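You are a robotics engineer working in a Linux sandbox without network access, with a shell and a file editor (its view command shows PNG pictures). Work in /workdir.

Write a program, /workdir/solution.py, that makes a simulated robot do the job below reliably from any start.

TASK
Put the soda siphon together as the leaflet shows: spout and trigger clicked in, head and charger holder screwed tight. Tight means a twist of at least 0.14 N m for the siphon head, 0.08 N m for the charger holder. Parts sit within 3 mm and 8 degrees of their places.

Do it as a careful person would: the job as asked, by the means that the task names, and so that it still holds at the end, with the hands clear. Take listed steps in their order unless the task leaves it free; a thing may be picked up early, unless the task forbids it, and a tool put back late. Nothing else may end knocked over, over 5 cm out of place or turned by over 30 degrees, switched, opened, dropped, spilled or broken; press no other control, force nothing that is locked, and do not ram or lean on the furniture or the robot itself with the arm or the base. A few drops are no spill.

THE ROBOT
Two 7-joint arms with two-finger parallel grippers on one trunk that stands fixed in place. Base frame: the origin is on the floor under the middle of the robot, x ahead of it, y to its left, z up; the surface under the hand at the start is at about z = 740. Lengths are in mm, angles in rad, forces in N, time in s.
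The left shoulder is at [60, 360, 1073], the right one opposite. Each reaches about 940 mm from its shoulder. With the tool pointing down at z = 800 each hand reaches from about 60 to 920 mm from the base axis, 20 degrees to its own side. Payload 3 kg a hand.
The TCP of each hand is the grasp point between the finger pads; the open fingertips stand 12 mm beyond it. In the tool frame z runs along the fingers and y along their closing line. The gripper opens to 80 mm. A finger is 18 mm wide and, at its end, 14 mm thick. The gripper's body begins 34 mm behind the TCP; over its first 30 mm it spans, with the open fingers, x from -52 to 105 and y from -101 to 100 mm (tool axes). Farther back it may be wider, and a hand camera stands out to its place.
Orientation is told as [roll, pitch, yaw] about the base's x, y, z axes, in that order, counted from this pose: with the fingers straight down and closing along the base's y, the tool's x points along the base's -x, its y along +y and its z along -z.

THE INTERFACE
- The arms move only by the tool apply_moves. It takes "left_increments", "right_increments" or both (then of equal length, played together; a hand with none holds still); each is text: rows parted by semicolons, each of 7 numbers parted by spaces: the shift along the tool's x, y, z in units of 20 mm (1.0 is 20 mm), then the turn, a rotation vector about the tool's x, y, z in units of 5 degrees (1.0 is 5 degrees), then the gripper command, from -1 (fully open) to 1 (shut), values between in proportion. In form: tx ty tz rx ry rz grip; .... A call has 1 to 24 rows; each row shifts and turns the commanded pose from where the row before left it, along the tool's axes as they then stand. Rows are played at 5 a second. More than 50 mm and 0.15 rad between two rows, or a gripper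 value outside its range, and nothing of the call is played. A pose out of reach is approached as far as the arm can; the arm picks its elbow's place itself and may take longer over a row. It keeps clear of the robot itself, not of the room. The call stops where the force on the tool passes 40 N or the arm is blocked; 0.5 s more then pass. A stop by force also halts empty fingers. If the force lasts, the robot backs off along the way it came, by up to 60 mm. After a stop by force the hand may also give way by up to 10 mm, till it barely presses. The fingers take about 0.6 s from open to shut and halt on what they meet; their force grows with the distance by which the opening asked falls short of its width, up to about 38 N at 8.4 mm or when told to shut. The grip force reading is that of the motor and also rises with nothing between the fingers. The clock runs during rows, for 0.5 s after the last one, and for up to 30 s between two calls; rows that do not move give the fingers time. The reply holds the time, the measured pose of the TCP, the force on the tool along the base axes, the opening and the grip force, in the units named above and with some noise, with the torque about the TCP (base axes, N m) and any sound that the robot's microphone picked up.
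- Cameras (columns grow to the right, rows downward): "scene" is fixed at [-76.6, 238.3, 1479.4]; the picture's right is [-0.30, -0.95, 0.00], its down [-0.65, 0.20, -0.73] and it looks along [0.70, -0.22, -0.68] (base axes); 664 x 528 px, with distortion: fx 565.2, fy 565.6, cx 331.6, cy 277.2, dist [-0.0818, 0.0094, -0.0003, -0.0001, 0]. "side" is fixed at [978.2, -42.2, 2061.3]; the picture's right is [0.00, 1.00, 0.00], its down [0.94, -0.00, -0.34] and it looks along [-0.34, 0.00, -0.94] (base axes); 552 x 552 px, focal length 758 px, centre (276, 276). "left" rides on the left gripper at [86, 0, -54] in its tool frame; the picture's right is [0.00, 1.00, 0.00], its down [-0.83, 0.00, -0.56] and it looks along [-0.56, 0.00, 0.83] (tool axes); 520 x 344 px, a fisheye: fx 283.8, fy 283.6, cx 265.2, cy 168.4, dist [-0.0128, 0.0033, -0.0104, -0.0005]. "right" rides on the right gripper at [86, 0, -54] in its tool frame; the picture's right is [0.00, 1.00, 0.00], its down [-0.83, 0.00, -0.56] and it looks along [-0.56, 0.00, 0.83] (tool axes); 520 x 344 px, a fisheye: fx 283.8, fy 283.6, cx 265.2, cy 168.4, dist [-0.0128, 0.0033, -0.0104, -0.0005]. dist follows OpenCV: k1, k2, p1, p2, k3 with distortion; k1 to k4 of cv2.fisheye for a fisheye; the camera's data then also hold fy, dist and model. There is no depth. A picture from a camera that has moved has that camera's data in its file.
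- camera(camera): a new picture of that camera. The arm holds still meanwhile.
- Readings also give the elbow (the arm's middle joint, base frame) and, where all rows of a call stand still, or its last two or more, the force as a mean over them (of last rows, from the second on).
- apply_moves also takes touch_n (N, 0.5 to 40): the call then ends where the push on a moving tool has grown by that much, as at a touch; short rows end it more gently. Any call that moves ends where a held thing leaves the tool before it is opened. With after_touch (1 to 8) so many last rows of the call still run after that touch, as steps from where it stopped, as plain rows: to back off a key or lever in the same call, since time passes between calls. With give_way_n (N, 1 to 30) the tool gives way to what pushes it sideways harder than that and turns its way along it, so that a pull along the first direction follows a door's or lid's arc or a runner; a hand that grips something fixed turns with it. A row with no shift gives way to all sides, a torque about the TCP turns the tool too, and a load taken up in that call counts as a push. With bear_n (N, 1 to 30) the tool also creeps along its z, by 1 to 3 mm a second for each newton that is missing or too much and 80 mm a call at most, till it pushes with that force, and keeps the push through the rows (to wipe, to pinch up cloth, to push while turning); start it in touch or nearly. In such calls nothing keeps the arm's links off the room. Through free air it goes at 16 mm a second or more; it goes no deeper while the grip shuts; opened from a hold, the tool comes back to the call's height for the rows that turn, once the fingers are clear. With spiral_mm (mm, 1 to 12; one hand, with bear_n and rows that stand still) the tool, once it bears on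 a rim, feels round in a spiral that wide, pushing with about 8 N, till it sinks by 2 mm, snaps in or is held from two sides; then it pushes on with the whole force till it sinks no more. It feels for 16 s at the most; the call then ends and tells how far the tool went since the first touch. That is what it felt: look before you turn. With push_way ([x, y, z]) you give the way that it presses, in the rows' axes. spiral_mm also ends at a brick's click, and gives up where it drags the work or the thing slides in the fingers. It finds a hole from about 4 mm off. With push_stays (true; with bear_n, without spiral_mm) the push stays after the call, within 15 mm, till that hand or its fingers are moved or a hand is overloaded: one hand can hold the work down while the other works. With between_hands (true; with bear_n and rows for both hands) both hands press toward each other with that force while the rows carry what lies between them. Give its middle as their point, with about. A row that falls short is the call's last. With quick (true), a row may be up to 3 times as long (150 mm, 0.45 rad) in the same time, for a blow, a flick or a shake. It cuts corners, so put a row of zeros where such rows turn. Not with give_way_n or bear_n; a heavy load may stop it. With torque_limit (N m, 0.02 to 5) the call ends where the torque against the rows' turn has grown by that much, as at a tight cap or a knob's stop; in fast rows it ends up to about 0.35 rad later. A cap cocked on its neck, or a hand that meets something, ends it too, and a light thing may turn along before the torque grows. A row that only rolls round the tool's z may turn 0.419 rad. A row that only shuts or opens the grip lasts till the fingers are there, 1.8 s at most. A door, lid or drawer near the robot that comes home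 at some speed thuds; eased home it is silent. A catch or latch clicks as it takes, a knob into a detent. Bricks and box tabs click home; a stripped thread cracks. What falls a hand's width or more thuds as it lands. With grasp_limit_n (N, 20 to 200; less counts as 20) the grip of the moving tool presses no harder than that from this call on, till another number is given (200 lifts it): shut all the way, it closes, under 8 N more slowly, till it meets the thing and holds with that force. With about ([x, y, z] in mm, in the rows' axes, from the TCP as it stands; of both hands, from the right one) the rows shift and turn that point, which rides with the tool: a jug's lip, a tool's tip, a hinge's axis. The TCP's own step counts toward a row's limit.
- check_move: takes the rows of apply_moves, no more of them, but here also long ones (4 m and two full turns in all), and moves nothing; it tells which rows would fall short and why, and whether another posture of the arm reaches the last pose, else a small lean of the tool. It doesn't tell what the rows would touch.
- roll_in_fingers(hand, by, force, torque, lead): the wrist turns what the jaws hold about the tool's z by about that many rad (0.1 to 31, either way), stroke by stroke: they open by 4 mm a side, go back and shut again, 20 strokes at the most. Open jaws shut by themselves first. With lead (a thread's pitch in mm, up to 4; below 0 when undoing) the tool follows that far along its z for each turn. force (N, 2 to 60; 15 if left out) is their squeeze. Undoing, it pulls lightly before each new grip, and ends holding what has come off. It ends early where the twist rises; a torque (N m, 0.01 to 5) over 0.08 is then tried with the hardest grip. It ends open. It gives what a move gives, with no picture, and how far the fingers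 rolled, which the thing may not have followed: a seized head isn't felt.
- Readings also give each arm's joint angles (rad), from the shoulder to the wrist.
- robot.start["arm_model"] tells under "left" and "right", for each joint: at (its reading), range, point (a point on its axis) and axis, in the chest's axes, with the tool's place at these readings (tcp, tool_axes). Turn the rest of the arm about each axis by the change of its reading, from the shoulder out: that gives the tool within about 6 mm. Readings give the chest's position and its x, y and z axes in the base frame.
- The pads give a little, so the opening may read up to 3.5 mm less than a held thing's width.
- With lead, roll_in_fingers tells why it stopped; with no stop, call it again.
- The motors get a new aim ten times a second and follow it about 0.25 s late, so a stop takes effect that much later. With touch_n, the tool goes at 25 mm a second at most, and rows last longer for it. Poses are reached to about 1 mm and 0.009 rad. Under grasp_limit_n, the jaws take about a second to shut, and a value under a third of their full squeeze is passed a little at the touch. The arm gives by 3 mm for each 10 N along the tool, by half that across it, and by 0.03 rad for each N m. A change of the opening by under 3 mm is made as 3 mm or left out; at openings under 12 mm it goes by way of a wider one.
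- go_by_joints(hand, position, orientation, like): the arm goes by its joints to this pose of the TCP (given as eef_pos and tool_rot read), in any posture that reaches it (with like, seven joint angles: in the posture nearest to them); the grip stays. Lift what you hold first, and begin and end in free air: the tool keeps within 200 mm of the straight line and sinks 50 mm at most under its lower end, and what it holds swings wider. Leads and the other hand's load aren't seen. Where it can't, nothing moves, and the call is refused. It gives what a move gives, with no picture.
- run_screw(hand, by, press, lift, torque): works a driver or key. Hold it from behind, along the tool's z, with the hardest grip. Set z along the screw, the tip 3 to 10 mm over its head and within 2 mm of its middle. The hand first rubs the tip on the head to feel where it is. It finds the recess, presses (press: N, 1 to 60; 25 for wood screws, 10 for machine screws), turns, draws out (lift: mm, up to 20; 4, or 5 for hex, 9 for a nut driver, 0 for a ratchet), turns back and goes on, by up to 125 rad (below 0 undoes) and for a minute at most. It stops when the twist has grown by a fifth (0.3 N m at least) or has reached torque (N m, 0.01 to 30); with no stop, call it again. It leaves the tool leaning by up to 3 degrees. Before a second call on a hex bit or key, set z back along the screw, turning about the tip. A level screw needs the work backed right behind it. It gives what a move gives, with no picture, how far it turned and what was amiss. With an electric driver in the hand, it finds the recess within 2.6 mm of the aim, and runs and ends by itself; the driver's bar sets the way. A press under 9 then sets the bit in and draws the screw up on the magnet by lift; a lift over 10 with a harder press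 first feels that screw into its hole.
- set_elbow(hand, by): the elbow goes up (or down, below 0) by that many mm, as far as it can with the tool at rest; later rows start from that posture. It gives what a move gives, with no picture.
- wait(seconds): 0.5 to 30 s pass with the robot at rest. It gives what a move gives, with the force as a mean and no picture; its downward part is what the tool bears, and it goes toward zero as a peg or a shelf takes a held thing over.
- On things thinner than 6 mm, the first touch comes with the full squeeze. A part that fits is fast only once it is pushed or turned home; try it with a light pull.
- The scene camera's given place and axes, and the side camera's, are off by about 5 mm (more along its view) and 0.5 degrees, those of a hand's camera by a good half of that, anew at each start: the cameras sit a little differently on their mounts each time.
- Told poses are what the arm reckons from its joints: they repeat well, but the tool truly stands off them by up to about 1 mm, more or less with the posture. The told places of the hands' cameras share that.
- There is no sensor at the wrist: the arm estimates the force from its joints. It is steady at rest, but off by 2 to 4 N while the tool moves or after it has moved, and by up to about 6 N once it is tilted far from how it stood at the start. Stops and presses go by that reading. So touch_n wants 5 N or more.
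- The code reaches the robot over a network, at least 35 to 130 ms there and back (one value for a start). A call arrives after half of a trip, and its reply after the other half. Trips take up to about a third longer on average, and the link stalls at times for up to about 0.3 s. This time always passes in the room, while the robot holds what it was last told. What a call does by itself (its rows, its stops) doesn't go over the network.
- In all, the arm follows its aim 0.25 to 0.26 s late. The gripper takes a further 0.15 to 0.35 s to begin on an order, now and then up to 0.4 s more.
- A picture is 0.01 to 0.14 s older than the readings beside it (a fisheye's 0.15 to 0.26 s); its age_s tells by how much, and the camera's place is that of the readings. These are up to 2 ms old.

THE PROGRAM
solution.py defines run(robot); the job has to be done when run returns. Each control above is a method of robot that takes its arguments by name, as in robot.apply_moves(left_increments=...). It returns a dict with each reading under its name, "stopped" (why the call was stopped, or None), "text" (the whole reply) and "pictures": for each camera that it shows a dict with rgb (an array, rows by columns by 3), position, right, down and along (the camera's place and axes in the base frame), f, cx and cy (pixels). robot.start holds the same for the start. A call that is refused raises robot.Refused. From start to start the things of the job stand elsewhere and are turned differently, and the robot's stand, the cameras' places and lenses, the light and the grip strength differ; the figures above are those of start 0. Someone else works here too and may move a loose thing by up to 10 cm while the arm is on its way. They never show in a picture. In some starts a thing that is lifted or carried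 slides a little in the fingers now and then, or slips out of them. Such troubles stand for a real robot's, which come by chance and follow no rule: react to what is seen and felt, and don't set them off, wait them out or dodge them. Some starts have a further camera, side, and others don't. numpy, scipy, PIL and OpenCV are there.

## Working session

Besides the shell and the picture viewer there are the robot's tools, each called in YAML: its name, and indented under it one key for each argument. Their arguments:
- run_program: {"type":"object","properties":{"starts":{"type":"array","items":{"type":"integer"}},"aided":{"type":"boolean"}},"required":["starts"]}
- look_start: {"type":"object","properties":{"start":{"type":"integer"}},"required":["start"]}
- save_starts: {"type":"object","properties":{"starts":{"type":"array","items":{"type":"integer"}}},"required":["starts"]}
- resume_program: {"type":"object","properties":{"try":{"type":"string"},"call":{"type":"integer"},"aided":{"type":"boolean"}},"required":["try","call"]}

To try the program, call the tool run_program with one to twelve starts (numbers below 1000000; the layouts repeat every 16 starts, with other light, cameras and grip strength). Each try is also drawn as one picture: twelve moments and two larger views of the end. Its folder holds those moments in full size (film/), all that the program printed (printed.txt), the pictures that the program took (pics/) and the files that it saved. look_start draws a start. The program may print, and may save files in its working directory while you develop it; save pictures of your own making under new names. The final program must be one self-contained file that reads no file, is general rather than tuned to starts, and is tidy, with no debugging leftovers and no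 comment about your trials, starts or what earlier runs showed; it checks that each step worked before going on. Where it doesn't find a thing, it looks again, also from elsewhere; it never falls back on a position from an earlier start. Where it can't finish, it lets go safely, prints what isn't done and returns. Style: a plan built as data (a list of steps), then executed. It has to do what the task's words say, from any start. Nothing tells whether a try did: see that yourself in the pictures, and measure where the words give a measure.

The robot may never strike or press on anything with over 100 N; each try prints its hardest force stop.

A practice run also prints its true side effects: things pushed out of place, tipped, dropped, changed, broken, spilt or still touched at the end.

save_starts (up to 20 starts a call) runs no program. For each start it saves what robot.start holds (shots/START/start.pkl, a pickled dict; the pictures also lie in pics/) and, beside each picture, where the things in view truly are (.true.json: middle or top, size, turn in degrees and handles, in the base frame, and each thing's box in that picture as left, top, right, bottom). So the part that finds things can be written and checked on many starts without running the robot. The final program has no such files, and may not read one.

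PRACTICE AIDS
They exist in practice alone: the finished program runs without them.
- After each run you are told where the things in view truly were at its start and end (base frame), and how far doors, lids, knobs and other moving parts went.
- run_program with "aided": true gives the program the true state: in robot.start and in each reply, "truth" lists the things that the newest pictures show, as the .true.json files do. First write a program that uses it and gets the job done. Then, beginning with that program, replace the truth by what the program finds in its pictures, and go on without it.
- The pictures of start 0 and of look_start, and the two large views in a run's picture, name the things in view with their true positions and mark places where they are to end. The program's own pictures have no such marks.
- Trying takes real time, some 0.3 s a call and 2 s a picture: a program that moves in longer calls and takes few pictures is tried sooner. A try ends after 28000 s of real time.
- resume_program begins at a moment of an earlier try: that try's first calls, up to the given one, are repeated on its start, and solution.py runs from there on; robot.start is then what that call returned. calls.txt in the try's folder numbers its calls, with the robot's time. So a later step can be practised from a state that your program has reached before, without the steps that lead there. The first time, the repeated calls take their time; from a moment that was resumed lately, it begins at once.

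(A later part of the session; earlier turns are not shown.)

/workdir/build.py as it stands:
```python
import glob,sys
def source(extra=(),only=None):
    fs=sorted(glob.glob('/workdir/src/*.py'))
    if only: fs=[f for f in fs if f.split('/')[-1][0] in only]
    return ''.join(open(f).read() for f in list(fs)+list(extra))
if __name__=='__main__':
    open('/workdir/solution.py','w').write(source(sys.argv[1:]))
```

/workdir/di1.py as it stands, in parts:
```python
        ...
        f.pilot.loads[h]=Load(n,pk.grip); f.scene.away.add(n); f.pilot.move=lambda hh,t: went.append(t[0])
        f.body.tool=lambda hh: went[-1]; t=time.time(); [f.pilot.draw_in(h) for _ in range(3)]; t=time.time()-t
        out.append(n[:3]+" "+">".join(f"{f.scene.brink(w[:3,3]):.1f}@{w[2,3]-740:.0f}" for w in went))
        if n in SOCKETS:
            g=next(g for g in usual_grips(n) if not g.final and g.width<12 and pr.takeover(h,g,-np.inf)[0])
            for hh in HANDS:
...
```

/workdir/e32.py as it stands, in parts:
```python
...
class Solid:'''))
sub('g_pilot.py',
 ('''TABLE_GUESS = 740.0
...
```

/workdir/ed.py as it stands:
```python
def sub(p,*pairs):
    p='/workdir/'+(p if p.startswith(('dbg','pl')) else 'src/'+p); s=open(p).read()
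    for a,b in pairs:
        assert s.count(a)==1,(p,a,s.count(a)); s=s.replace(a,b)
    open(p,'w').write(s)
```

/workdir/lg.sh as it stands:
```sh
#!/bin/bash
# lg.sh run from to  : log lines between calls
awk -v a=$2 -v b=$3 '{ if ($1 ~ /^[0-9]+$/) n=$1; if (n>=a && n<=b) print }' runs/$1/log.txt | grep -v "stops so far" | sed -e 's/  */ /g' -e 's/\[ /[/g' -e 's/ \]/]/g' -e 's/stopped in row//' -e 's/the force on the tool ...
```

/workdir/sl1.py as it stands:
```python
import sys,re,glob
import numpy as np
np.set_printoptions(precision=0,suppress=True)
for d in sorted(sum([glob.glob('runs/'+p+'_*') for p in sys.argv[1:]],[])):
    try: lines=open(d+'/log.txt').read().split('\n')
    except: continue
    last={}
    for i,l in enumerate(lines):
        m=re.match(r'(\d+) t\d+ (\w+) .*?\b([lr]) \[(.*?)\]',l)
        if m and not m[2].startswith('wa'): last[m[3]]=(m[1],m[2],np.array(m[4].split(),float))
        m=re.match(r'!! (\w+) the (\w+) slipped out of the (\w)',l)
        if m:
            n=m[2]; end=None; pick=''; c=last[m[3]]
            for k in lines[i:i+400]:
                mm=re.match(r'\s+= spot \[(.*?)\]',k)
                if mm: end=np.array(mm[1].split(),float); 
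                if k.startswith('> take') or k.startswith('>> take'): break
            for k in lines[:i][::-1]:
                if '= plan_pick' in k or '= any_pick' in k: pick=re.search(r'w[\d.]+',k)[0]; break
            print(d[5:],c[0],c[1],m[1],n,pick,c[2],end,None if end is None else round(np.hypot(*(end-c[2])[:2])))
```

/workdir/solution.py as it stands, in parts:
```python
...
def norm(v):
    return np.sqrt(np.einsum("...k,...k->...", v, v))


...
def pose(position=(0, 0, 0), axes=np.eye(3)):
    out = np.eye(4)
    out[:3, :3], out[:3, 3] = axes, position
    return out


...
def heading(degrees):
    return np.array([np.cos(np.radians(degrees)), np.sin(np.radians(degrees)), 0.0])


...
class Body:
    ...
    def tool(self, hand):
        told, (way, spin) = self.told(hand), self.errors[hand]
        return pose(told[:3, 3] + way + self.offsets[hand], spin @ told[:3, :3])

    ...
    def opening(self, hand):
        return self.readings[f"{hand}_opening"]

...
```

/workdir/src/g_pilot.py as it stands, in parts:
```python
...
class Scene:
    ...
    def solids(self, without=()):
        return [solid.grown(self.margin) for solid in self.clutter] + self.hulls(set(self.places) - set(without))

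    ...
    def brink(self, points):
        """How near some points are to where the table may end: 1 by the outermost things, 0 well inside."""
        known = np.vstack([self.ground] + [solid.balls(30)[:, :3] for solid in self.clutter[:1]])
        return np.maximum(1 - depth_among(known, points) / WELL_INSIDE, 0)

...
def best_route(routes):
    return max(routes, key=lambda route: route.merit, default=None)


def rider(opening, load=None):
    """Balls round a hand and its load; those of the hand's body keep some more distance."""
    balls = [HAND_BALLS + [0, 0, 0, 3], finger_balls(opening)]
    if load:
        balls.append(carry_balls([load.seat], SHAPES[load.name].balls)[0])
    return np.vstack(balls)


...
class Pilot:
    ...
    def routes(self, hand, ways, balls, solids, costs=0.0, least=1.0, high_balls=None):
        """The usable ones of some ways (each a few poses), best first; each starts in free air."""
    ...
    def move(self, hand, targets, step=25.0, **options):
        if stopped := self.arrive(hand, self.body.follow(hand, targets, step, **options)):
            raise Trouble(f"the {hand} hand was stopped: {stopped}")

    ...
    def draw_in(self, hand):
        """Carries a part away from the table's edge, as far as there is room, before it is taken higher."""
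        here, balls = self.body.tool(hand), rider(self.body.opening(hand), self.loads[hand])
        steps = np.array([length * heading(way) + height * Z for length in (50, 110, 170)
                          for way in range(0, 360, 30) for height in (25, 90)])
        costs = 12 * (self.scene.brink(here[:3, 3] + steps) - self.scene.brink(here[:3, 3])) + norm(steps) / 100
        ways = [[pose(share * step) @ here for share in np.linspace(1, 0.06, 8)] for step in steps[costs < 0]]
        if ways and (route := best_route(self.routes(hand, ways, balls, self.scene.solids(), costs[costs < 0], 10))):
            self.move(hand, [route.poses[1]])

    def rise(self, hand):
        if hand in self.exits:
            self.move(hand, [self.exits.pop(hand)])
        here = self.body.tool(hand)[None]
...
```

```bash
cd /workdir && cat > e33.py <<'E'
from ed import sub
sub('g_pilot.py',
 ('''        """Carries a part away from the table's edge, as far as there is room, before it is taken higher."""
        here, balls = self.body.tool(hand), rider(self.body.opening(hand), self.loads[hand])
        steps = np.array([length * heading(way) + height * Z for length in (50, 110, 170)
                          for way in range(0, 360, 30) for height in (25, 90)])
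        costs = 12 * (self.scene.brink(here[:3, 3] + steps) - self.scene.brink(here[:3, 3])) + norm(steps) / 100
        ways = [[pose(share * step) @ here for share in np.linspace(1, 0.06, 8)] for step in steps[costs < 0]]
        if ways and (route := best_route(self.routes(hand, ways, balls, self.scene.solids(), costs[costs < 0], 10))):
            self.move(hand, [route.poses[1]])
''','''        """Carries a part away from the table's edge, as far as there is room, before it is taken higher."""
        balls = rider(self.body.opening(hand), self.loads[hand])
        steps = np.array([length * heading(way) + height * Z for length in (50, 110, 170)
                          for way in range(0, 360, 30) for height in (25, 90, 170)])
        for _ in range(3):
            here = self.body.tool(hand)
            costs = 12 * (self.scene.brink(here[:3, 3] + steps) - self.scene.brink(here[:3, 3])) + norm(steps) / 100
            ways = [[pose(share * step) @ here for share in np.linspace(1, 0.06, 8)] for step in steps[costs < 0]]
            if not (routes := ways and self.routes(hand, ways, balls, self.scene.solids(), costs[costs < 0], 10)):
                break
            self.move(hand, [routes[0].poses[1]])
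'''))
E
python3 e33.py; sed -i 's/\[f.pilot.draw_in(h) for _ in range(3)\]/f.pilot.draw_in(h)/; s/g=next(g for g in usual_grips(n) if not g.final and g.width<12 and pr.takeover(h,g,-np.inf)\[0\])/g=next((g for g in usual_grips(n) if not g.final and g.width<12 and pr.takeover(h,g,-np.inf)[0]),usual_grips(n)[0])/' di1.py; (python3 di1.py 20 24 25 27 > di_a.txt 2>&1 &  python3 di1.py 28 29 30 31 > di_b.txt 2>&1; wait); cat di_a.txt di_b.txt; python3 build.py dbg.py; python3 undef.py solution.py | head -3
```

```text
20 sle 0.8@114>0.0@284 sea 1.0@61>0.5@231>0.0@256 hea 0.8@80>0.3@250>0.0@275 tri 0.0@61 cha 1.0@97>0.1@122>0.0@147 hol 1.0@63>0.5@233>0.0@258 0.5s | meet [ 525.  -33. 1194.] 0.2 0.79 0.71 | spots 0.2 0.3 0.0 0.5 0.7 0.5 0.6 0.3
24 sle 0.4@114>0.0@139 sea 0.7@61>0.4@86>0.2@111>0.0@136 hea 1.0@75 cha 1.0@98>0.2@188>0.0@213 hol 0.5@64>0.0@234 0.2s | meet [0. 0. 0.] 2.3  | spots 0.1 0.5 0.0 0.5 0.4 0.5 0.9 0.3
25 sle 1.0@124>0.4@294>0.1@319>0.0@344 sea 0.2@61>0.0@86 hea 0.6@75>0.0@245 spo 0.9@60>0.1@150>0.0@175 cha 0.3@97>0.0@122 hol 1.1@63 0.0s | meet [ 533.  -73. 1187.] 0.1 0.70 0.66 | spots 0.1 0.4 0.3 0.8 0.6 0.3 0.2 0.2
27 sle 0.6@114>0.0@139 sea 1.0@61>0.7@231>0.1@256>0.0@281 hea 1.1@83>0.6@253>0.0@278 tri 0.2@61>0.0@86 cha 0.0@97 hol 1.0@64>0.5@234>0.0@259 0.6s | meet [ 525.  -73. 1194.] 0.1 0.53 0.64 | spots 0.2 0.6 0.1 0.8 0.4 0.7 0.3 1.0
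28 sle 0.6@114>0.4@284>0.0@309 sea 0.0@61 spo 1.0@67 cha 0.0@97 hol 1.1@63>0.7@233>0.0@258 0.5s | meet [0. 0. 0.] 4.0  | spots 0.2 0.6 0.9 0.0 0.3 0.8 0.8 0.0
29 sle 0.3@113>0.0@138 sea 0.0@64 hea 1.0@75>0.4@245>0.0@270 tri 1.0@60 cha 0.6@97>0.1@267>0.0@292 0.3s | meet [ 533.  -93. 1186.] 0.4 0.72 0.66 | spots 0.6 0.9 0.0 0.0 0.2 0.0 0.7 0.7
30 sle 1.0@113>0.3@203>0.0@228 sea 0.0@60 hea 1.1@82 spo 1.0@60>0.0@85 tri 1.1@65>0.7@235>0.0@260 cha 0.0@97 hol 1.1@63>0.6@233>0.3@258 0.5s | meet [ 465.  187. 1193.] 1.0 0.40 0.88 | spots 0.7 0.7 1.0 0.8 0.9 0.7 0.5 0.9
31 sle 0.5@114>0.0@204 sea 0.0@61 hea 1.0@79 spo 1.1@60>0.1@230>0.0@255 tri 0.7@59>0.1@149>0.0@174 cha 0.0@97 hol 1.1@64>0.5@234>0.0@259 0.5s | meet [ 533.  -53. 1187.] 0.2 0.78 0.65 | spots 0.1 0.1 0.6 0.4 0.2 0.3 0.7 0.2
undefined {'RESUME': 2370}
unused ['os']
attrs set()
```

```bash
cd /workdir && sed -i 's/costs\[costs < 0\], 10))/costs[costs < 0], 4))/' src/g_pilot.py; (python3 di1.py 24 25 28 > di_a.txt 2>&1 &  python3 di1.py 29 30 31 > di_b.txt 2>&1; wait); cat di_a.txt di_b.txt | cut -d'|' -f1; python3 build.py dbg.py
```

```text
24 sle 0.4@114>0.0@139 sea 0.7@61>0.1@231>0.0@256 hea 1.0@75>0.4@245>0.0@270 cha 1.0@98>0.2@188>0.0@213 hol 0.5@64>0.0@234 0.3s 
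25 sle 1.0@124>0.4@294>0.1@319>0.0@344 sea 0.2@61>0.0@86 hea 0.6@75>0.0@245 spo 0.9@60>0.1@150>0.0@175 cha 0.3@97>0.0@122 hol 1.1@63 0.1s 
28 sle 0.6@114>0.4@284>0.0@309 sea 0.0@61 spo 1.0@67>0.8@237>0.0@262 cha 0.0@97 hol 1.1@63>0.4@233>0.0@258 0.4s 
29 sle 0.3@113>0.0@138 sea 0.0@64 hea 1.0@75>0.4@245>0.0@270 tri 1.0@60>0.7@230>0.0@255 cha 0.6@97>0.1@267>0.0@292 0.7s 
30 sle 1.0@113>0.3@203>0.0@228 sea 0.0@60 hea 1.1@82>0.9@107>0.7@277>0.0@302 spo 1.0@60>0.0@85 tri 1.1@65>0.7@235>0.0@260 cha 0.0@97 hol 1.1@63>0.6@233>0.3@258 0.6s 
31 sle 0.5@114>0.0@204 sea 0.0@61 hea 1.0@79>0.8@249>0.1@274>0.0@299 spo 1.1@60>0.1@230>0.0@255 tri 0.7@59>0.1@149>0.0@174 cha 0.0@97 hol 1.1@64>0.5@234>0.0@259 0.5s 
```

```bash
cd /workdir && sed -i 's/self.move(hand, \[routes\[0\].poses\[1\]\])/self.move(hand, [routes[0].poses[1]], 15)/' src/g_pilot.py; python3 build.py dbg.py; grep -n "routes\[0\]" solution.py
```

```text
1316:            self.move(hand, [routes[0].poses[1]], 15)
```

run_program:
  starts: [32,34,35,36,38,44,45,47]
  aided: true

```text
start 32: the program ran to its end; ended at 1636 s after 931 calls; force stops 0; side effects: none; picture: runs/024_start32/film.png
truly, at the start (base frame, mm): siphon bottle middle [427.0, -111.0, 830.0], turned -120.0 degrees; white filler sleeve middle [829.0, 1.0, 771.0], turned -67.0 degrees; orange seal middle [298.0, 92.0, 744.0], turned 74.0 degrees; dip tube middle [635.0, -50.0, 839.0], turned 180.0 degrees; soda charger middle [804.0, -128.0, 772.0], turned -177.0 degrees; siphon head middle [300.0, -86.0, 768.0], turned 92.0 degrees; steel spout middle [537.0, -16.0, 746.0], turned -74.0 degrees; red trigger middle [495.0, 44.0, 747.0], turned 82.0 degrees; charger holder middle [397.0, 15.0, 755.0], turned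 147.0 degrees; leaflet middle [612.0, -330.0, 873.0], turned -179.0 degrees; leaflet middle [500.0, -541.0, 873.0], turned 0.0 degrees
truly, at the end (base frame, mm): siphon bottle middle [427.0, -110.0, 830.0], turned -175.0 degrees; white filler sleeve middle [427.0, -110.0, 882.0], turned 92.0 degrees; orange seal middle [427.0, -110.0, 918.0], turned 97.0 degrees; dip tube middle [427.0, -111.0, 846.0], turned -142.0 degrees; soda charger middle [432.0, -105.0, 983.0], turned 168.0 degrees; siphon head middle [427.0, -112.0, 933.0], turned 169.0 degrees; steel spout middle [438.0, -59.0, 950.0], turned 168.0 degrees; red trigger middle [417.0, -163.0, 954.0], turned 169.0 degrees; charger holder middle [346.0, 45.0, 755.0], turned 121.0 degrees
Trying to put the sleeve into the bottle's neck: the sleeve is not where it was
Trying to set the holder over the charger: the holder slipped out of the right hand
Trying to set the holder over the charger: the holder catches on its way down
Trying to set the holder over the charger: the holder catches on its way down
Trying to set the holder over the charger: the holder catches on its way down
Trying to set the holder over the charger: the holder catches on its way down
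Trying to set the holder over the charger: the holder catches on its way down
Trying to set the holder over the charger: the holder catches on its way down
Trying to set the holder over the charger: the holder catches on its way down
Trying to set the holder over the charger: the holder catches on its way down
Trying to set the holder over the charger: the holder catches on its way down
Trying to set the holder over the charger: the holder catches on its way down
Trying to set the holder over the charger: the holder catches on its way down
Not done: set the holder over the charger; screw the holder tight
calls 931 clock 1636 cpu 280 views 148

start 34: the program ran to its end; ended at 1217 s after 709 calls; force stops 0; side effects: none; picture: runs/024_start34/film.png
truly, at the start (base frame, mm): siphon bottle middle [449.0, -78.0, 830.0], turned -7.0 degrees; white filler sleeve middle [573.0, 82.0, 771.0], turned 54.0 degrees; orange seal middle [565.0, -111.0, 744.0], turned -15.0 degrees; dip tube middle [690.0, 28.0, 839.0], turned 178.0 degrees; soda charger middle [632.0, -47.0, 772.0], turned 53.0 degrees; siphon head middle [562.0, -11.0, 768.0], turned 169.0 degrees; steel spout middle [867.0, -62.0, 746.0], turned -136.0 degrees; red trigger middle [668.0, 121.0, 755.0], turned 153.0 degrees; charger holder middle [478.0, 57.0, 755.0], turned -70.0 degrees; leaflet middle [699.0, -271.0, 873.0], turned 177.0 degrees; drying block middle [747.0, 71.0, 760.0], turned 178.0 degrees; leaflet middle [550.0, -491.0, 873.0], turned 0.0 degrees
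truly, at the end (base frame, mm): siphon bottle middle [448.0, -79.0, 830.0], turned -54.0 degrees; white filler sleeve middle [448.0, -80.0, 882.0], turned 40.0 degrees; orange seal middle [448.0, -80.0, 918.0], turned 112.0 degrees; dip tube middle [447.0, -80.0, 846.0], turned -150.0 degrees; soda charger middle [448.0, -79.0, 983.0], turned 5.0 degrees; siphon head middle [446.0, -81.0, 933.0], turned 132.0 degrees; steel spout middle [486.0, -44.0, 950.0], turned 135.0 degrees; red trigger middle [408.0, -116.0, 954.0], turned 132.0 degrees; charger holder middle [448.0, -79.0, 986.0], turned 101.0 degrees
Trying to set the head on the neck: the left hand was stopped: stopped in row 5 (left hand): the held thing left the tool; the commanded pose is now the measured one
Trying to set the head on the neck: the head slipped out of the left hand
The siphon is put together.
calls 709 clock 1217 cpu 296 views 117

start 35: the program ran to its end; ended at 1238 s after 748 calls; force stops 0; side effects: none; picture: runs/024_start35/film.png
truly, at the start (base frame, mm): siphon bottle middle [502.0, -147.0, 830.0], turned -169.0 degrees; white filler sleeve middle [628.0, -214.0, 771.0], turned -174.0 degrees; orange seal middle [851.0, -56.0, 744.0], turned -63.0 degrees; dip tube middle [608.0, -86.0, 839.0], turned 176.0 degrees; soda charger middle [693.0, -185.0, 772.0], turned -114.0 degrees; siphon head middle [364.0, -129.0, 768.0], turned 18.0 degrees; steel spout middle [589.0, 10.0, 752.0], turned 172.0 degrees; red trigger middle [628.0, -160.0, 747.0], turned -95.0 degrees; charger holder middle [281.0, -49.0, 755.0], turned 65.0 degrees; leaflet middle [697.0, -349.0, 873.0], turned 180.0 degrees; leaflet middle [500.0, -591.0, 873.0], turned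 0.0 degrees; drying block middle [666.0, -45.0, 760.0], turned 176.0 degrees
truly, at the end (base frame, mm): siphon bottle middle [511.0, -150.0, 830.0], turned 134.0 degrees; white filler sleeve middle [512.0, -150.0, 882.0], turned -95.0 degrees; orange seal middle [511.0, -150.0, 918.0], turned 148.0 degrees; dip tube middle [511.0, -149.0, 846.0], turned 53.0 degrees; soda charger middle [511.0, -150.0, 983.0], turned -130.0 degrees; siphon head middle [511.0, -152.0, 933.0], turned 167.0 degrees; steel spout middle [522.0, -99.0, 950.0], turned 169.0 degrees; red trigger middle [499.0, -203.0, 954.0], turned 167.0 degrees; charger holder middle [511.0, -150.0, 986.0], turned -165.0 degrees
Trying to put the seal into the neck: the seal slipped out of the left hand
Trying to set the holder over the charger: the holder slipped out of the left hand
The siphon is put together.
calls 748 clock 1238 cpu 243 views 124

start 36: the program ran to its end; ended at 996 s after 624 calls; force stops 0; side effects: none; picture: runs/024_start36/film.png
truly, at the start (base frame, mm): siphon bottle middle [413.0, -42.0, 830.0], turned -35.0 degrees; white filler sleeve middle [516.0, 91.0, 771.0], turned 86.0 degrees; orange seal middle [299.0, 49.0, 744.0], turned 80.0 degrees; dip tube middle [609.0, 35.0, 839.0], turned 178.0 degrees; soda charger middle [815.0, 106.0, 772.0], turned 34.0 degrees; siphon head middle [406.0, 98.0, 768.0], turned 180.0 degrees; steel spout middle [571.0, 134.0, 746.0], turned 84.0 degrees; red trigger middle [654.0, -41.0, 747.0], turned 61.0 degrees; charger holder middle [252.0, 120.0, 755.0], turned 22.0 degrees; leaflet middle [716.0, -207.0, 873.0], turned -177.0 degrees; leaflet middle [500.0, -441.0, 873.0], turned 0.0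 degrees; drying block middle [666.0, 78.0, 760.0], turned 178.0 degrees
truly, at the end (base frame, mm): siphon bottle middle [417.0, -46.0, 830.0], turned -94.0 degrees; white filler sleeve middle [418.0, -46.0, 882.0], turned 72.0 degrees; orange seal middle [417.0, -46.0, 918.0], turned 95.0 degrees; dip tube middle [418.0, -46.0, 846.0], turned -133.0 degrees; soda charger middle [417.0, -47.0, 983.0], turned -28.0 degrees; siphon head middle [416.0, -47.0, 933.0], turned 122.0 degrees; steel spout middle [461.0, -18.0, 950.0], turned 122.0 degrees; red trigger middle [371.0, -75.0, 954.0], turned 122.0 degrees; charger holder middle [417.0, -46.0, 986.0], turned 62.0 degrees
Trying to stand the charger in the head: the charger sits -0.9 mm high, 2.6 mm aside and 5 degrees askew
The siphon is put together.
calls 624 clock 996 cpu 212 views 102

start 38: the program ran to its end; ended at 1334 s after 778 calls; force stops 0; side effects: none; picture: runs/024_start38/film.png
truly, at the start (base frame, mm): siphon bottle middle [375.0, 58.0, 830.0], turned -76.0 degrees; white filler sleeve middle [648.0, -43.0, 771.0], turned -98.0 degrees; orange seal middle [466.0, -31.0, 744.0], turned -130.0 degrees; dip tube middle [701.0, 24.0, 839.0], turned 179.0 degrees; soda charger middle [627.0, 130.0, 772.0], turned -124.0 degrees; siphon head middle [559.0, -10.0, 768.0], turned 137.0 degrees; steel spout middle [810.0, -101.0, 746.0], turned -17.0 degrees; red trigger middle [654.0, -110.0, 747.0], turned -119.0 degrees; charger holder middle [599.0, 73.0, 755.0], turned -177.0 degrees; leaflet middle [730.0, -263.0, 873.0], turned 178.0 degrees; leaflet middle [550.0, -491.0, 873.0], turned 0.0 degrees
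truly, at the end (base frame, mm): siphon bottle middle [383.0, 48.0, 830.0], turned -151.0 degrees; white filler sleeve middle [384.0, 48.0, 882.0], turned -126.0 degrees; orange seal middle [383.0, 47.0, 918.0], turned -133.0 degrees; dip tube middle [383.0, 47.0, 846.0], turned 89.0 degrees; soda charger middle [383.0, 48.0, 983.0], turned 160.0 degrees; siphon head middle [381.0, 47.0, 933.0], turned 106.0 degrees; steel spout middle [433.0, 61.0, 950.0], turned 104.0 degrees; red trigger middle [331.0, 33.0, 954.0], turned 107.0 degrees; charger holder middle [383.0, 48.0, 986.0], turned -148.0 degrees
Trying to set the head on the neck: the head is not where it was
Trying to stand the charger in the head: the charger sits 0.4 mm high, 2.5 mm aside and 2 degrees askew
The siphon is put together.
calls 778 clock 1334 cpu 365 views 128

start 44: the program ran to its end; ended at 1395 s after 846 calls; force stops 0; side effects: none; picture: runs/024_start44/film.png
truly, at the start (base frame, mm): siphon bottle middle [636.0, 0.0, 830.0], turned -135.0 degrees; white filler sleeve middle [585.0, -70.0, 771.0], turned -27.0 degrees; orange seal middle [717.0, 37.0, 744.0], turned -91.0 degrees; dip tube middle [679.0, 142.0, 839.0], turned -144.0 degrees; soda charger middle [780.0, 18.0, 772.0], turned -143.0 degrees; siphon head middle [550.0, 79.0, 768.0], turned -38.0 degrees; steel spout middle [589.0, 181.0, 749.0], turned -144.0 degrees; red trigger middle [795.0, 116.0, 747.0], turned 45.0 degrees; charger holder middle [496.0, -119.0, 755.0], turned -85.0 degrees; drying block middle [697.0, 211.0, 760.0], turned -144.0 degrees; leaflet middle [949.0, -312.0, 873.0], turned 45.0 degrees; leaflet middle [928.0, -18.0, 873.0], turned -137.0 degrees
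truly, at the end (base frame, mm): siphon bottle middle [641.0, -10.0, 830.0], turned 154.0 degrees; white filler sleeve middle [641.0, -10.0, 882.0], turned -132.0 degrees; orange seal middle [640.0, -10.0, 918.0], turned -146.0 degrees; dip tube middle [639.0, -10.0, 846.0], turned 109.0 degrees; soda charger middle [641.0, -9.0, 983.0], turned 118.0 degrees; siphon head middle [642.0, -8.0, 933.0], turned -11.0 degrees; steel spout middle [632.0, -61.0, 950.0], turned -9.0 degrees; red trigger middle [651.0, 44.0, 954.0], turned -11.0 degrees; charger holder middle [641.0, -10.0, 986.0], turned -43.0 degrees
Trying to put the seal into the neck: the seal slipped out of the right hand
Trying to put the seal into the neck: the seal slipped out of the right hand
Trying to click the trigger in: the left hand missed the trigger
Trying to click the trigger in: the trigger is not where it was
Trying to set the holder over the charger: the holder slipped out of the right hand
The siphon is put together.
calls 846 clock 1395 cpu 275 views 140

start 45: the program ran to its end; ended at 533 s after 373 calls; force stops 0; side effects: none; picture: runs/024_start45/film.png
truly, at the start (base frame, mm): siphon bottle middle [583.0, -45.0, 830.0], turned -150.0 degrees; white filler sleeve middle [876.0, -107.0, 771.0], turned -115.0 degrees; orange seal middle [784.0, -126.0, 744.0], turned 113.0 degrees; dip tube middle [685.0, -50.0, 839.0], turned 180.0 degrees; soda charger middle [474.0, -67.0, 772.0], turned -42.0 degrees; siphon head middle [379.0, 14.0, 768.0], turned 48.0 degrees; steel spout middle [862.0, 54.0, 746.0], turned 55.0 degrees; red trigger middle [437.0, -139.0, 747.0], turned 55.0 degrees; charger holder middle [583.0, 48.0, 755.0], turned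 -1.0 degrees; leaflet middle [757.0, -273.0, 873.0], turned -180.0 degrees; leaflet middle [550.0, -541.0, 873.0], turned 0.0 degrees
truly, at the end (base frame, mm): siphon bottle middle [583.0, -45.0, 830.0], turned -150.0 degrees; white filler sleeve middle [583.0, -45.0, 882.0], turned 31.0 degrees; orange seal middle [918.0, -90.0, 744.0], turned 54.0 degrees; dip tube middle [685.0, -50.0, 839.0], turned 180.0 degrees; soda charger middle [474.0, -67.0, 772.0], turned -42.0 degrees; siphon head middle [379.0, 14.0, 768.0], turned 48.0 degrees; steel spout middle [862.0, 54.0, 746.0], turned 55.0 degrees; red trigger middle [437.0, -139.0, 747.0], turned 55.0 degrees; charger holder middle [583.0, 48.0, 755.0], turned -1.0 degrees
Trying to put the seal into the neck: the seal slipped out of the right hand
Trying to put the seal into the neck: no hand can get at the seal
Trying to put the seal into the neck: no hand can get at the seal
Trying to put the seal into the neck: the seal is nowhere to be seen
Trying to put the seal into the neck: the seal is nowhere to be seen
Trying to put the seal into the neck: the seal is nowhere to be seen
Not done: put the seal into the neck; put the dip tube through the seal; have the spout within easy reach; have the trigger within easy reach; have the charger within easy reach; have the holder within easy reach; set the head on the neck; screw the head tight; click the spout in; click the trigger in; stand the charger in the head; set the holder over the charger; screw the holder tight
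calls 373 clock 533 cpu 133 views 108

start 47: the program ran to its end; ended at 599 s after 298 calls; force stops 0; side effects: sf dip is still touched; picture: runs/024_start47/film.png
truly, at the start (base frame, mm): siphon bottle middle [458.0, -22.0, 830.0], turned 49.0 degrees; white filler sleeve middle [850.0, -98.0, 771.0], turned -56.0 degrees; orange seal middle [634.0, -96.0, 744.0], turned 41.0 degrees; dip tube middle [725.0, -4.0, 839.0], turned -179.0 degrees; soda charger middle [713.0, -115.0, 772.0], turned -24.0 degrees; siphon head middle [331.0, 32.0, 768.0], turned 168.0 degrees; steel spout middle [610.0, 119.0, 746.0], turned 23.0 degrees; red trigger middle [637.0, 22.0, 747.0], turned 131.0 degrees; charger holder middle [511.0, 103.0, 755.0], turned -63.0 degrees; leaflet middle [741.0, -264.0, 873.0], turned -176.0 degrees; leaflet middle [550.0, -491.0, 873.0], turned 0.0 degrees
truly, at the end (base frame, mm): siphon bottle middle [458.0, -22.0, 830.0], turned 49.0 degrees; white filler sleeve middle [458.0, -22.0, 882.0], turned 48.0 degrees; orange seal middle [457.0, -23.0, 918.0], turned 30.0 degrees; dip tube middle [694.0, -64.0, 1082.0], turned -74.0 degrees; soda charger middle [713.0, -115.0, 772.0], turned -24.0 degrees; siphon head middle [331.0, 32.0, 768.0], turned 168.0 degrees; steel spout middle [610.0, 119.0, 746.0], turned 23.0 degrees; red trigger middle [637.0, 27.0, 747.0], turned 117.0 degrees; charger holder middle [511.0, 103.0, 755.0], turned -63.0 degrees; leaflet middle [741.0, -264.0, 873.0], turned -176.0 degrees; drying block middle [779.0, 42.0, 760.0], turned -179.0 degrees
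Trying to put the dip tube through the seal: the tube slipped out of the right hand
Trying to put the dip tube through the seal: there is no place to set the tube down
Trying to put the dip tube through the seal: there is no place to set the tube down
Trying to put the dip tube through the seal: there is no place to set the tube down
Trying to put the dip tube through the seal: there is no place to set the tube down
Trying to put the dip tube through the seal: there is no place to set the tube down
Trying to put the dip tube through the seal: there is no place to set the tube down
Trying to put the dip tube through the seal: there is no place to set the tube down
Trying to put the dip tube through the seal: there is no place to set the tube down
Trying to put the dip tube through the seal: there is no place to set the tube down
Trying to put the dip tube through the seal: there is no place to set the tube down
Trying to put the dip tube through the seal: there is no place to set the tube down
Trying to take the hands clear: there is no place to set the tube down
Trying to take the hands clear: there is no place to set the tube down
Trying to take the hands clear: there is no place to set the tube down
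Trying to take the hands clear: there is no place to set the tube down
Trying to take the hands clear: there is no place to set the tube down
Trying to take the hands clear: there is no place to set the tube down
Trying to take the hands clear: there is no place to set the tube down
Trying to take the hands clear: there is no place to set the tube down
Trying to take the hands clear: there is no place to set the tube down
Trying to take the hands clear: there is no place to set the tube down
Trying to take the hands clear: there is no place to set the tube down
Trying to take the hands clear: there is no place to set the tube down
Not done: put the dip tube through the seal; have the spout within easy reach; have the trigger within easy reach; have the charger within easy reach; have the holder within easy reach; set the head on the neck; screw the head tight; click the spout in; click the trigger in; stand the charger in the head; set the holder over the charger; screw the holder tight; take the hands clear
calls 298 clock 599 cpu 243 views 62
```

```bash
cd /workdir; grep -n "====\|!!" runs/024_start32/log.txt | tail -18 | head -6 | cut -c1-120; grep -n "T charger\|misfit charger" runs/024_start32/log.txt | tail -22 | cut -c1-120; python3 sl1.py 024
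```

```text
435:==== screw the head tight (after call 260)
728:==== click the spout in (after call 365)
844:==== click the trigger in (after call 419)
962:==== stand the charger in the head (after call 476)
1033:==== set the holder over the charger (after call 515)
1063:!! insert the holder slipped out of the right hand
1491:     T charger [432.0, -105.0, 983.0] 168.0 15 [948.0, 1018.0]
1501:     T charger [432.0, -105.0, 983.0] 168.0 15 [949.0, 1018.0]
1536:     T charger [432.0, -105.0, 983.0] 168.0 14 [949.0, 1018.0]
1541:     T charger [432.0, -105.0, 983.0] 168.0 15 [949.0, 1018.0]
1583:     T charger [432.0, -105.0, 983.0] 168.0 14 [949.0, 1018.0]
1586:     T charger [432.0, -105.0, 983.0] 168.0 15 [949.0, 1018.0]
1675:     T charger [432.0, -105.0, 983.0] 168.0 16 [948.0, 1018.0]
1678:     T charger [432.0, -105.0, 983.0] 168.0 15 [949.0, 1018.0]
1685:     T charger [432.0, -105.0, 983.0] 168.0 15 [948.0, 1018.0]
1689:     T charger [432.0, -105.0, 983.0] 168.0 16 [948.0, 1018.0]
1695:     T charger [432.0, -105.0, 983.0] 168.0 15 [949.0, 1018.0]
1729:     T charger [432.0, -105.0, 983.0] 168.0 14 [949.0, 1018.0]
1731:     T charger [432.0, -105.0, 983.0] 168.0 15 [949.0, 1018.0]
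1738:     T charger [431.0, -105.0, 983.0] 168.0 14 [949.0, 1018.0]
1743:     T charger [432.0, -105.0, 983.0] 168.0 14 [949.0, 1018.0]
1751:     T charger [432.0, -105.0, 983.0] 168.0 15 [949.0, 1018.0]
1783:     T charger [432.0, -105.0, 983.0] 168.0 14 [949.0, 1018.0]
1789:     T charger [432.0, -105.0, 983.0] 168.0 15 [949.0, 1018.0]
1792:     T charger [432.0, -105.0, 983.0] 168.0 14 [949.0, 1018.0]
1798:     T charger [431.0, -105.0, 983.0] 168.0 14 [949.0, 1018.0]
1801:     T charger [432.0, -105.0, 983.0] 168.0 14 [949.0, 1018.0]
1804:     T charger [432.0, -105.0, 983.0] 168.0 15 [949.0, 1018.0]
024_start32 529 ap9 insert holder w29.6 [420.   2. 965.] [489. -36. 755.] 78
024_start34 267 ap12 withdraw head w49.8 [ 563.   -8. 1110.] [563.  -9. 740.] 1
024_start35 149 ap14 draw_in seal w29.8 [450. -59. 870.] [439. -54. 740.] 12
024_start35 601 ap14 draw_in holder w29.6 [340. -58. 891.] [331. -52. 755.] 11
024_start44 154 ap12 draw_in seal w29.8 [584. -74. 859.] [578. -78. 740.] 7
024_start44 185 ap12 insert seal w29.8 [576. -82. 925.] [ 561. -106.  740.] 29
024_start44 704 ap14 draw_in holder w29.6 [ 566. -102.  926.] [539. -31. 755.] 77
024_start45 114 ap12 set_down seal w29.8 [ 776. -128. 1092.] [918. -90. 740.] 147
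024_start47 149 ap8 draw_in tube w17.8 [680. -84. 995.] [660.  13. 745.] 99
```

```bash
cd /workdir && sed -n 985,1125p runs/024_start32/log.txt | grep -v "T \(bottle\|sleeve\|seal\|tube\|block\|spout\|trigger\|head\)\|look\| go1 " | sed -e 's/  */ /g' -e 's/ Mz.*op/ op/' -e 's/ q7 [-0-9.]*//' | cut -c1-165
```

```text
 T charger [710.0, -182.0, 842.0] -177.0 0 [810.0, 875.0]
 = draw_in [ 709.8 -181.7 862.2] brink 0.00 cpu1
491 t873 ap9 r [ 709.9 -182.5 1128.1] [-0.1 0.1 -0.2] F [0.8, 0.3, -0.4] op 17.4 ff 17.1 
 T charger [711.0, -183.0, 1108.0] -177.0 0 [1076.0, 1141.0]
 T charger [427.0, -111.0, 1107.0] 176.0 0 [1074.0, 1140.0]
493 t877 ap4 r [ 426.3 -112. 1035.4] [ 0.1 0.2 -7.7] F [-0.2, 0.0, -0.1] op 17.4 ff 17.4 
 T charger [427.0, -113.0, 1016.0] 176.0 0 [983.0, 1048.0]
>> watch right
494 t879 ap1 l [ 299.3 520.2 1253.8] [-0.2 0.2 -0.1] F [-0.1, 0.9, -0.3] op 79.8 ff 0.0 
 T charger [427.0, -112.0, 1016.0] 176.0 0 [983.0, 1048.0]
 T charger [426.0, -112.0, 1016.0] 176.0 0 [983.0, 1048.0]
496 t884 ap6 l [ 470.7 57. 1050.4] [ -0.1 -43.8 -104.9] F [-1.9, 3.5, 3.3] op 79.8 ff 0.1 
 = watch 280 cpu2
>> align right
 track charger 0.58 mid [ 427.1 -111.4 1015.7] [ 427.9 -111.3 983.4] z[-0.03, -0.0, 1.0] yaw-7.7 moved [ 2. 0.3 -0.4] [ 0.3 -1.5 0. ]
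 track head 0.62 mid [ 425.9 -112.5 933.1] [ 426.1 -110.6 905.1] z[0.0, 0.0, 1.0] yaw-6.6 moved [ 0.4 0.6 -0.1] [0. 0. 1.1]
 = align floor 0.0 tool [ 425.5 -110.7 1003.5] z[-0.03, -0.0, -1.0] yaw172.3 change [-0.2 0.4 0.3] [0.3 1.5 0. ] cpu2
501 t889 ap4 r [ 425.5 -110.7 1020.5] [-0.4 1.1 -7.7] F [0.7, -0.3, 1.0] op 17.4 ff 17.0 
 T charger [426.0, -111.0, 1000.0] 176.0 1 [968.0, 1033.0]
>> align right
 track charger 0.62 mid [ 426.2 -110.1 1000.2] [ 425.8 -110.2 967.9] z[0.01, 0.0, 1.0] yaw-7.7 moved [-0.6 -0. 0. ] [-0.2 1.1 -0. ]
 track head 0.63 mid [ 426. -112.4 932.7] [ 426.2 -110.4 904.7] z[0.0, 0.0, 1.0] yaw-7.0 moved [ 0.1 0.2 -0.4] [ 0. 0. -0.3]
 = align floor 0.0 tool [ 425.2 -110.6 1003.1] z[-0.01, -0.0, -1.0] yaw172.3 change [-0.3 0.2 -0.4] [-0.2 -1.1 -0. ] cpu2
>> lower right
506 t895 ap2 r [ 425.5 -110.9 1015.6] [-0.2 0.6 -7.7] F [0.9, 0.2, -0.1] op 17.4 ff 17.4 
 T charger [426.0, -111.0, 996.0] 176.0 1 [963.0, 1028.0]
507 t896 ap6 touch=5 r [ 425.3 -110.5 1007.8] [-0.2 0.7 -7.7] F [1.1, 1.3, -0.7] op 17.4 ff 17.6 
 T charger [426.0, -111.0, 988.0] 176.0 1 [955.0, 1021.0]
508 t898 ap2 touch=5 r [ 425.4 -110.4 1003.5] [-0.2 0.7 -7.7] F [1.2, 0.5, 0.5] opped in row 2 (right hand): the force on the tool changed by as much as was asked; t
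 T charger [426.0, -111.0, 984.0] 176.0 1 [951.0, 1016.0]
509 t899 wa1 secon=0.8 l [ 470.9 57.3 1050.3] [ -0.1 -43.9 -104.9] F [-1.7, 3.4, 3.2] op 79.8 ff 0.1 
509 t899 wa1 secon=0.8 r [ 425.5 -110.4 1003.5] [-0.2 0.7 -7.7] F [1.2, 0.6, 0.4] op 17.4 ff 17.1 
 = lower True cpu0
>> let_go right
510 t900 ap1 r [ 425.3 -110.4 1003.5] [ 0. 0.2 -7.7] F [1.1, 0.4, -0.2] op 32.5 ff 0.1 
 T charger [426.0, -111.0, 983.0] 176.0 0 [951.0, 1016.0]
511 t902 ap4 r [ 426. -110.4 1058.3] [ 0. 0.2 -7.7] F [-0.2, -0.1, -1.5] op 32.5 ff 0.1 
 track head 0.60 mid [ 426.2 -112.3 932.9] [ 426.4 -110.3 904.9] z[0.0, 0.0, 1.0] yaw-7.1 moved [0.2 0.1 0.2] [ 0. 0. -0.1]
 track charger 0.61 mid [ 425.8 -110.4 984.1] [ 425.8 -110.7 951.8] z[0.0, 0.01, 1.0] yaw-7.7 moved [-0.6 -0.3 0.9] [-0.4 0.1 0. ]
 = misfit charger 0.9 mm high, 0.7 mm aside and 0 degrees askew
==== set the holder over the charger (after call 515)
> insert holder
>> plan_pick
 = plan_pick holder right tilt 45 merit -4.5 -4.9 w29.6 final True firm True cpu1
>> take holder
516 t908 ap3 l [ 486. 114.6 1049.4] [ -0.1 -43.9 -105. ] F [-1.0, 1.8, 1.3] op 79.8 ff 0.0 
517 t909 ap3 l [ 486.3 115.3 1123.5] [ -0.2 -43.8 -104.9] F [-1.9, 1.7, 1.2] op 79.8 ff 0.1 
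519 t913 ap3 r [ 426.5 -110.3 1097.6] [ 0. 0.2 -7.7] F [0.5, 0.0, -0.6] op 42.4 ff 0.1 
521 t919 ap12 r [338.9 52.9 803.3] [ 0.1 45.1 147.1] F [-0.5, 0.0, -2.2] op 42.4 ff 0.1 
>>> confirm holder right
 = confirm [428.4 -4.9 755. ] z[-0.84, 0.54, 0.0] yaw0.0 cpu0
524 t923 ap5 touch=10 r [366. 34.7 771.1] [ 0.2 45. 147.7] F [-0.2, 0.2, -1.9] op 42.4 ff 0.1 
525 t925 ap7 touch=7 r [377.2 27.1 757.3] [ 0.1 45. 147.6] F [-0.9, 0.3, -1.1] op 42.4 ff 0.0 
526 t927 ap1 grasp=20 r [377.1 27.3 757.5] [ 0.1 45. 147.6] F [-0.8, 0.2, -1.2] op 29.6 ff 17.1 
 T holder [397.0, 15.0, 755.0] 47.0 90 [740.0, 770.0]
527 t929 ap5 r [377.2 27.5 803.1] [ 0. 45. 147.2] F [-0.3, -0.6, -2.6] op 29.6 ff 17.3 
 T holder [397.0, 15.0, 801.0] 41.0 90 [785.0, 816.0]
>>> draw_in right
528 t931 ap7 r [421. 2.9 892.4] [ 0. 44.9 147.1] F [0.3, -0.2, -2.0] op 29.6 ff 17.5 
 T holder [441.0, -10.0, 890.0] 39.0 90 [875.0, 905.0]
 = draw_in [421. 2.9 892.4] brink 0.60 cpu1
529 t933 ap9 r [420.5 2.4 965.2] [ 0. 44.8 147.4] F [0.2, 0.1, -1.8] opped in row 4 (right hand): the held thing left the tool; the commanded pose is now the measure
 | heard: thud
 T holder [454.0, -14.0, 755.0] 56.0 90 [734.0, 776.0]
530 t934 wa1 secon=0.8 l [ 299.4 520.1 1253.6] [ 0. -0.1 -0.2] F [-1.2, 0.8, -0.1] op 79.8 ff 0.0 
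530 t934 wa1 secon=0.8 r [420.5 2.1 965.4] [ 0. 44.8 147.4] F [0.1, -0.3, -1.8] op 0.0 ff 27.6 
 T holder [457.0, -15.0, 755.0] 56.0 90 [734.0, 776.0]
!! insert the holder slipped out of the right hand
> recover
>> withdraw
531 t936 ap6 r [ 420.4 1.7 1098.6] [ 0. 44.7 147.5] F [0.8, -0.1, -1.4] op 0.0 ff 27.2 
532 t938 ap1 r [ 420.3 1.8 1098.6] [ 0. 44.8 147.4] F [0.7, -0.4, -1.5] op 79.8 ff 0.0 
> spot holder 220
 = spot [488.8 -35.6 754.8] z[-0.83, 0.56, 0.0] yaw0.0 cpu10
> insert holder
>> plan_pick
 = plan_pick holder right tilt 45 merit -4.5 -4.9 w29.6 final True firm True cpu1
>> take holder
552 t977 ap12 r [399.9 25. 803.2] [ -0.1 45. 145.8] F [-1.2, 1.1, -0.7] op 43.0 ff 0.0 
>>> confirm holder right
 = confirm [488.6 -35.6 754.6] z[-0.83, 0.56, 0.0] yaw0.0 cpu0
555 t982 ap5 touch=10 r [427.6 5.5 770.3] [ -0.1 44.9 145.8] F [0.9, 1.6, -1.2] op 43.0 ff 0.1 
556 t984 ap7 touch=7 r [437.8 -1.1 757.1] [ 0.6 44.9 146. ] F [-0.4, 1.2, -2.2] op 43.0 ff 0.0 
557 t986 ap1 grasp=20 r [437.8 -1.4 757.2] [ 0.6 44.9 146. ] F [-0.2, 1.0, -2.6] op 29.4 ff 17.4 
 T holder [458.0, -15.0, 755.0] 56.0 90 [734.0, 776.0]
558 t988 ap5 r [438.3 -1.4 802.3] [ 0. 45.2 145.7] F [-0.5, 0.3, -2.3] op 29.4 ff 17.7 
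 T holder [458.0, -15.0, 800.0] 56.0 90 [779.0, 821.0]
>>> draw_in right
559 t989 ap4 r [388.8 -1.6 827.4] [ 0.1 45.2 145.8] F [0.4, 0.1, -1.4] op 29.4 ff 17.0 
 T holder [408.0, -16.0, 826.0] 56.0 90 [804.0, 847.0]
 = draw_in [388.8 -1.6 827.4] brink 0.55 cpu0
560 t992 ap12 r [ 388.7 -1.7 1103.6] [ 0.1 45.2 145.7] F [0.3, 0.3, -1.7] op 29.4 ff 17.1 
 T charger [432.0, -106.0, 983.0] 169.0 14 [949.0, 1018.0]
 T holder [408.0, -16.0, 1099.0] 49.0 84 [1074.0, 1124.0]
 T charger [432.0, -105.0, 983.0] 169.0 14 [949.0, 1018.0]
 T holder [425.0, -112.0, 1122.0] 63.0 6 [1083.0, 1162.0]
562 t997 ap2 r [ 429.2 -109.1 1098.7] [ 0.5 -45.1 -157.5] F [1.2, 0.7, -2.0] op 29.4 ff 17.3 
 T holder [425.0, -112.0, 1075.0] 63.0 6 [1036.0, 1115.0]
>> watch right
563 t1000 ap1 l [ 299.4 520. 1253.5] [ 0. -0.1 -0.2] F [-0.4, 1.2, 0.5] op 79.8 ff 0.1 
565 t1005 ap5 l [ 343.3 -87.5 1087.9] [ -0.5 -43.5 -14.9] F [-0.6, 1.6, 1.2] op 79.8 ff 0.1 
 = watch 191 cpu2
>> align right
 track holder 0.67 mid [ 424.6 -111.1 1076.3] [ 421.8 -112.4 1039. ] z[0.07, 0.04, 1.0] yaw22.8 moved [-4.6 -1.7 1.2] [ 0.1 4.6 -0. ]
 track head 0.64 mid [ 428.3 -111.6 932.4] [ 428.6 -109.7 904.4] z[0.0, 0.0, 1.0] yaw-9.0 moved [ 2.2 0.6 -0.4] [ 0. 0. -1.9]
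```

```bash
cd /workdir && ./lg.sh 024_start32 511 561 110 | grep "^[0-9]\|T \(bottle\|head\|spout\|charger\|trigger\)" | grep -v look | cut -c1-75 | awk '/^[0-9]/{last=$0; next} {if (last) print last; last=""; print}'; ./lg.sh 024_start32 565 590 170 | grep -v "T \(bottle\|sleeve\|seal\|tube\|block\|spout\|trigger\|head\)\|look\| go1 \|wa1" | sed -e 's/ Mz.*op/ op/' -e 's/ q7 [-0-9.]*//' | head -30
```

```text
560 t992 ap12 r [388.7 -1.7 1103.6] [0.1 45.2 145.7] F [0.3, 0.3, -1.7] Mz 
 T bottle [428.0, -110.0, 830.0] -175.0 0 [740.0, 920.0]
 T charger [432.0, -106.0, 983.0] 169.0 14 [949.0, 1018.0]
 T head [427.0, -112.0, 933.0] 169.0 0 [905.0, 961.0]
 T spout [438.0, -59.0, 950.0] 168.0 0 [935.0, 965.0]
 T trigger [417.0, -163.0, 954.0] 169.0 0 [935.0, 974.0]
561 t996 go1 r [428.9 -109.4 1146.1] [-0.2 -45. -156.9] F [0.4, 0.7, -1.6] 
 T charger [432.0, -105.0, 983.0] 169.0 14 [949.0, 1018.0]
565 t1005 ap5 l [343.3 -87.5 1087.9] [-0.5 -43.5 -14.9] F [-0.6, 1.6, 1.2] op 79.8 ff 0.1 
 = watch 191 cpu2
>> align right
 track holder 0.67 mid [424.6 -111.1 1076.3] [421.8 -112.4 1039.] z[0.07, 0.04, 1.0] yaw22.8 moved [-4.6 -1.7 1.2] [0.1 4.6 -0.]
 track head 0.64 mid [428.3 -111.6 932.4] [428.6 -109.7 904.4] z[0.0, 0.0, 1.0] yaw-9.0 moved [2.2 0.6 -0.4] [0. 0. -1.9]
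 = align floor 4.5 tool [431.3 -108.7 1008.5] z[-0.6, -0.25, -0.76] yaw22.7 change [2.3 0.5 -5.7] [-0.1 4.6 0.1] cpu2
570 t1011 ap4 r [431.3 -108.7 1083.] [0.1 -40.2 -157.1] F [0.1, 0.4, -1.7] op 29.4 ff 17.5 
 T holder [429.0, -110.0, 1059.0] 63.0 1 [1021.0, 1097.0]
571 t1012 ap14 touch=5 r [431.4 -108.5 1076.7] [0. -40.2 -157.1] F [1.1, 0.3, 0.1] op 29.4 ff 17.2 STOP  3 (right hand): touch
 T charger [432.0, -105.0, 983.0] 168.0 14 [949.0, 1018.0]
 T holder [429.0, -110.0, 1053.0] 63.0 1 [1015.0, 1091.0]
573 t1015 ap3 bear_=6 r [432.3 -108.1 1076.] [-0.2 -40. -157.] F [1.4, 1.0, 4.8] op 29.4 ff 17.3 
 T charger [433.0, -105.0, 983.0] 168.0 15 [948.0, 1018.0]
 T holder [430.0, -109.0, 1052.0] 63.0 1 [1014.0, 1090.0]
574 t1016 ap13 touch=5 r [431.3 -108.6 1073.3] [0.2 -40. -157.3] F [1.1, 0.8, -1.4] op 29.2 ff 16.6 STOP  3 (right hand): touch
 T charger [434.0, -109.0, 983.0] 168.0 13 [949.0, 1018.0]
 T holder [432.0, -108.0, 1050.0] 66.0 7 [1010.0, 1090.0]
 T holder [432.0, -108.0, 1050.0] 66.0 6 [1010.0, 1090.0]
576 t1019 ap3 bear_=6 r [431.7 -108.5 1066.7] [0.1 -40.5 -157.2] F [0.9, 0.3, -0.9] op 29.2 ff 20.5 
 T charger [433.0, -108.0, 983.0] 168.0 13 [949.0, 1018.0]
 T holder [432.0, -108.0, 1043.0] 66.0 6 [1004.0, 1083.0]
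!! insert the holder catches on its way down
> recover
>> withdraw
577 t1020 ap3 l [285.7 -72.4 1087.5] [-0.2 -43.7 -14.8] F [-0.7, 1.6, 0.3] op 79.8 ff 0.0 
578 t1022 ap3 l [285.7 -72.1 1122.] [-0.2 -43.7 -14.8] F [-1.1, 2.1, 0.3] op 79.8 ff 0.1 
579 t1023 ap3 r [431.3 -108.5 1144.5] [0.1 -40.5 -157.2] F [1.2, 0.7, -2.4] op 29.2 ff 20.6 
 T charger [434.0, -107.0, 983.0] 168.0 15 [949.0, 1018.0]
 T holder [432.0, -109.0, 1121.0] 66.0 6 [1082.0, 1161.0]
> insert holder
```

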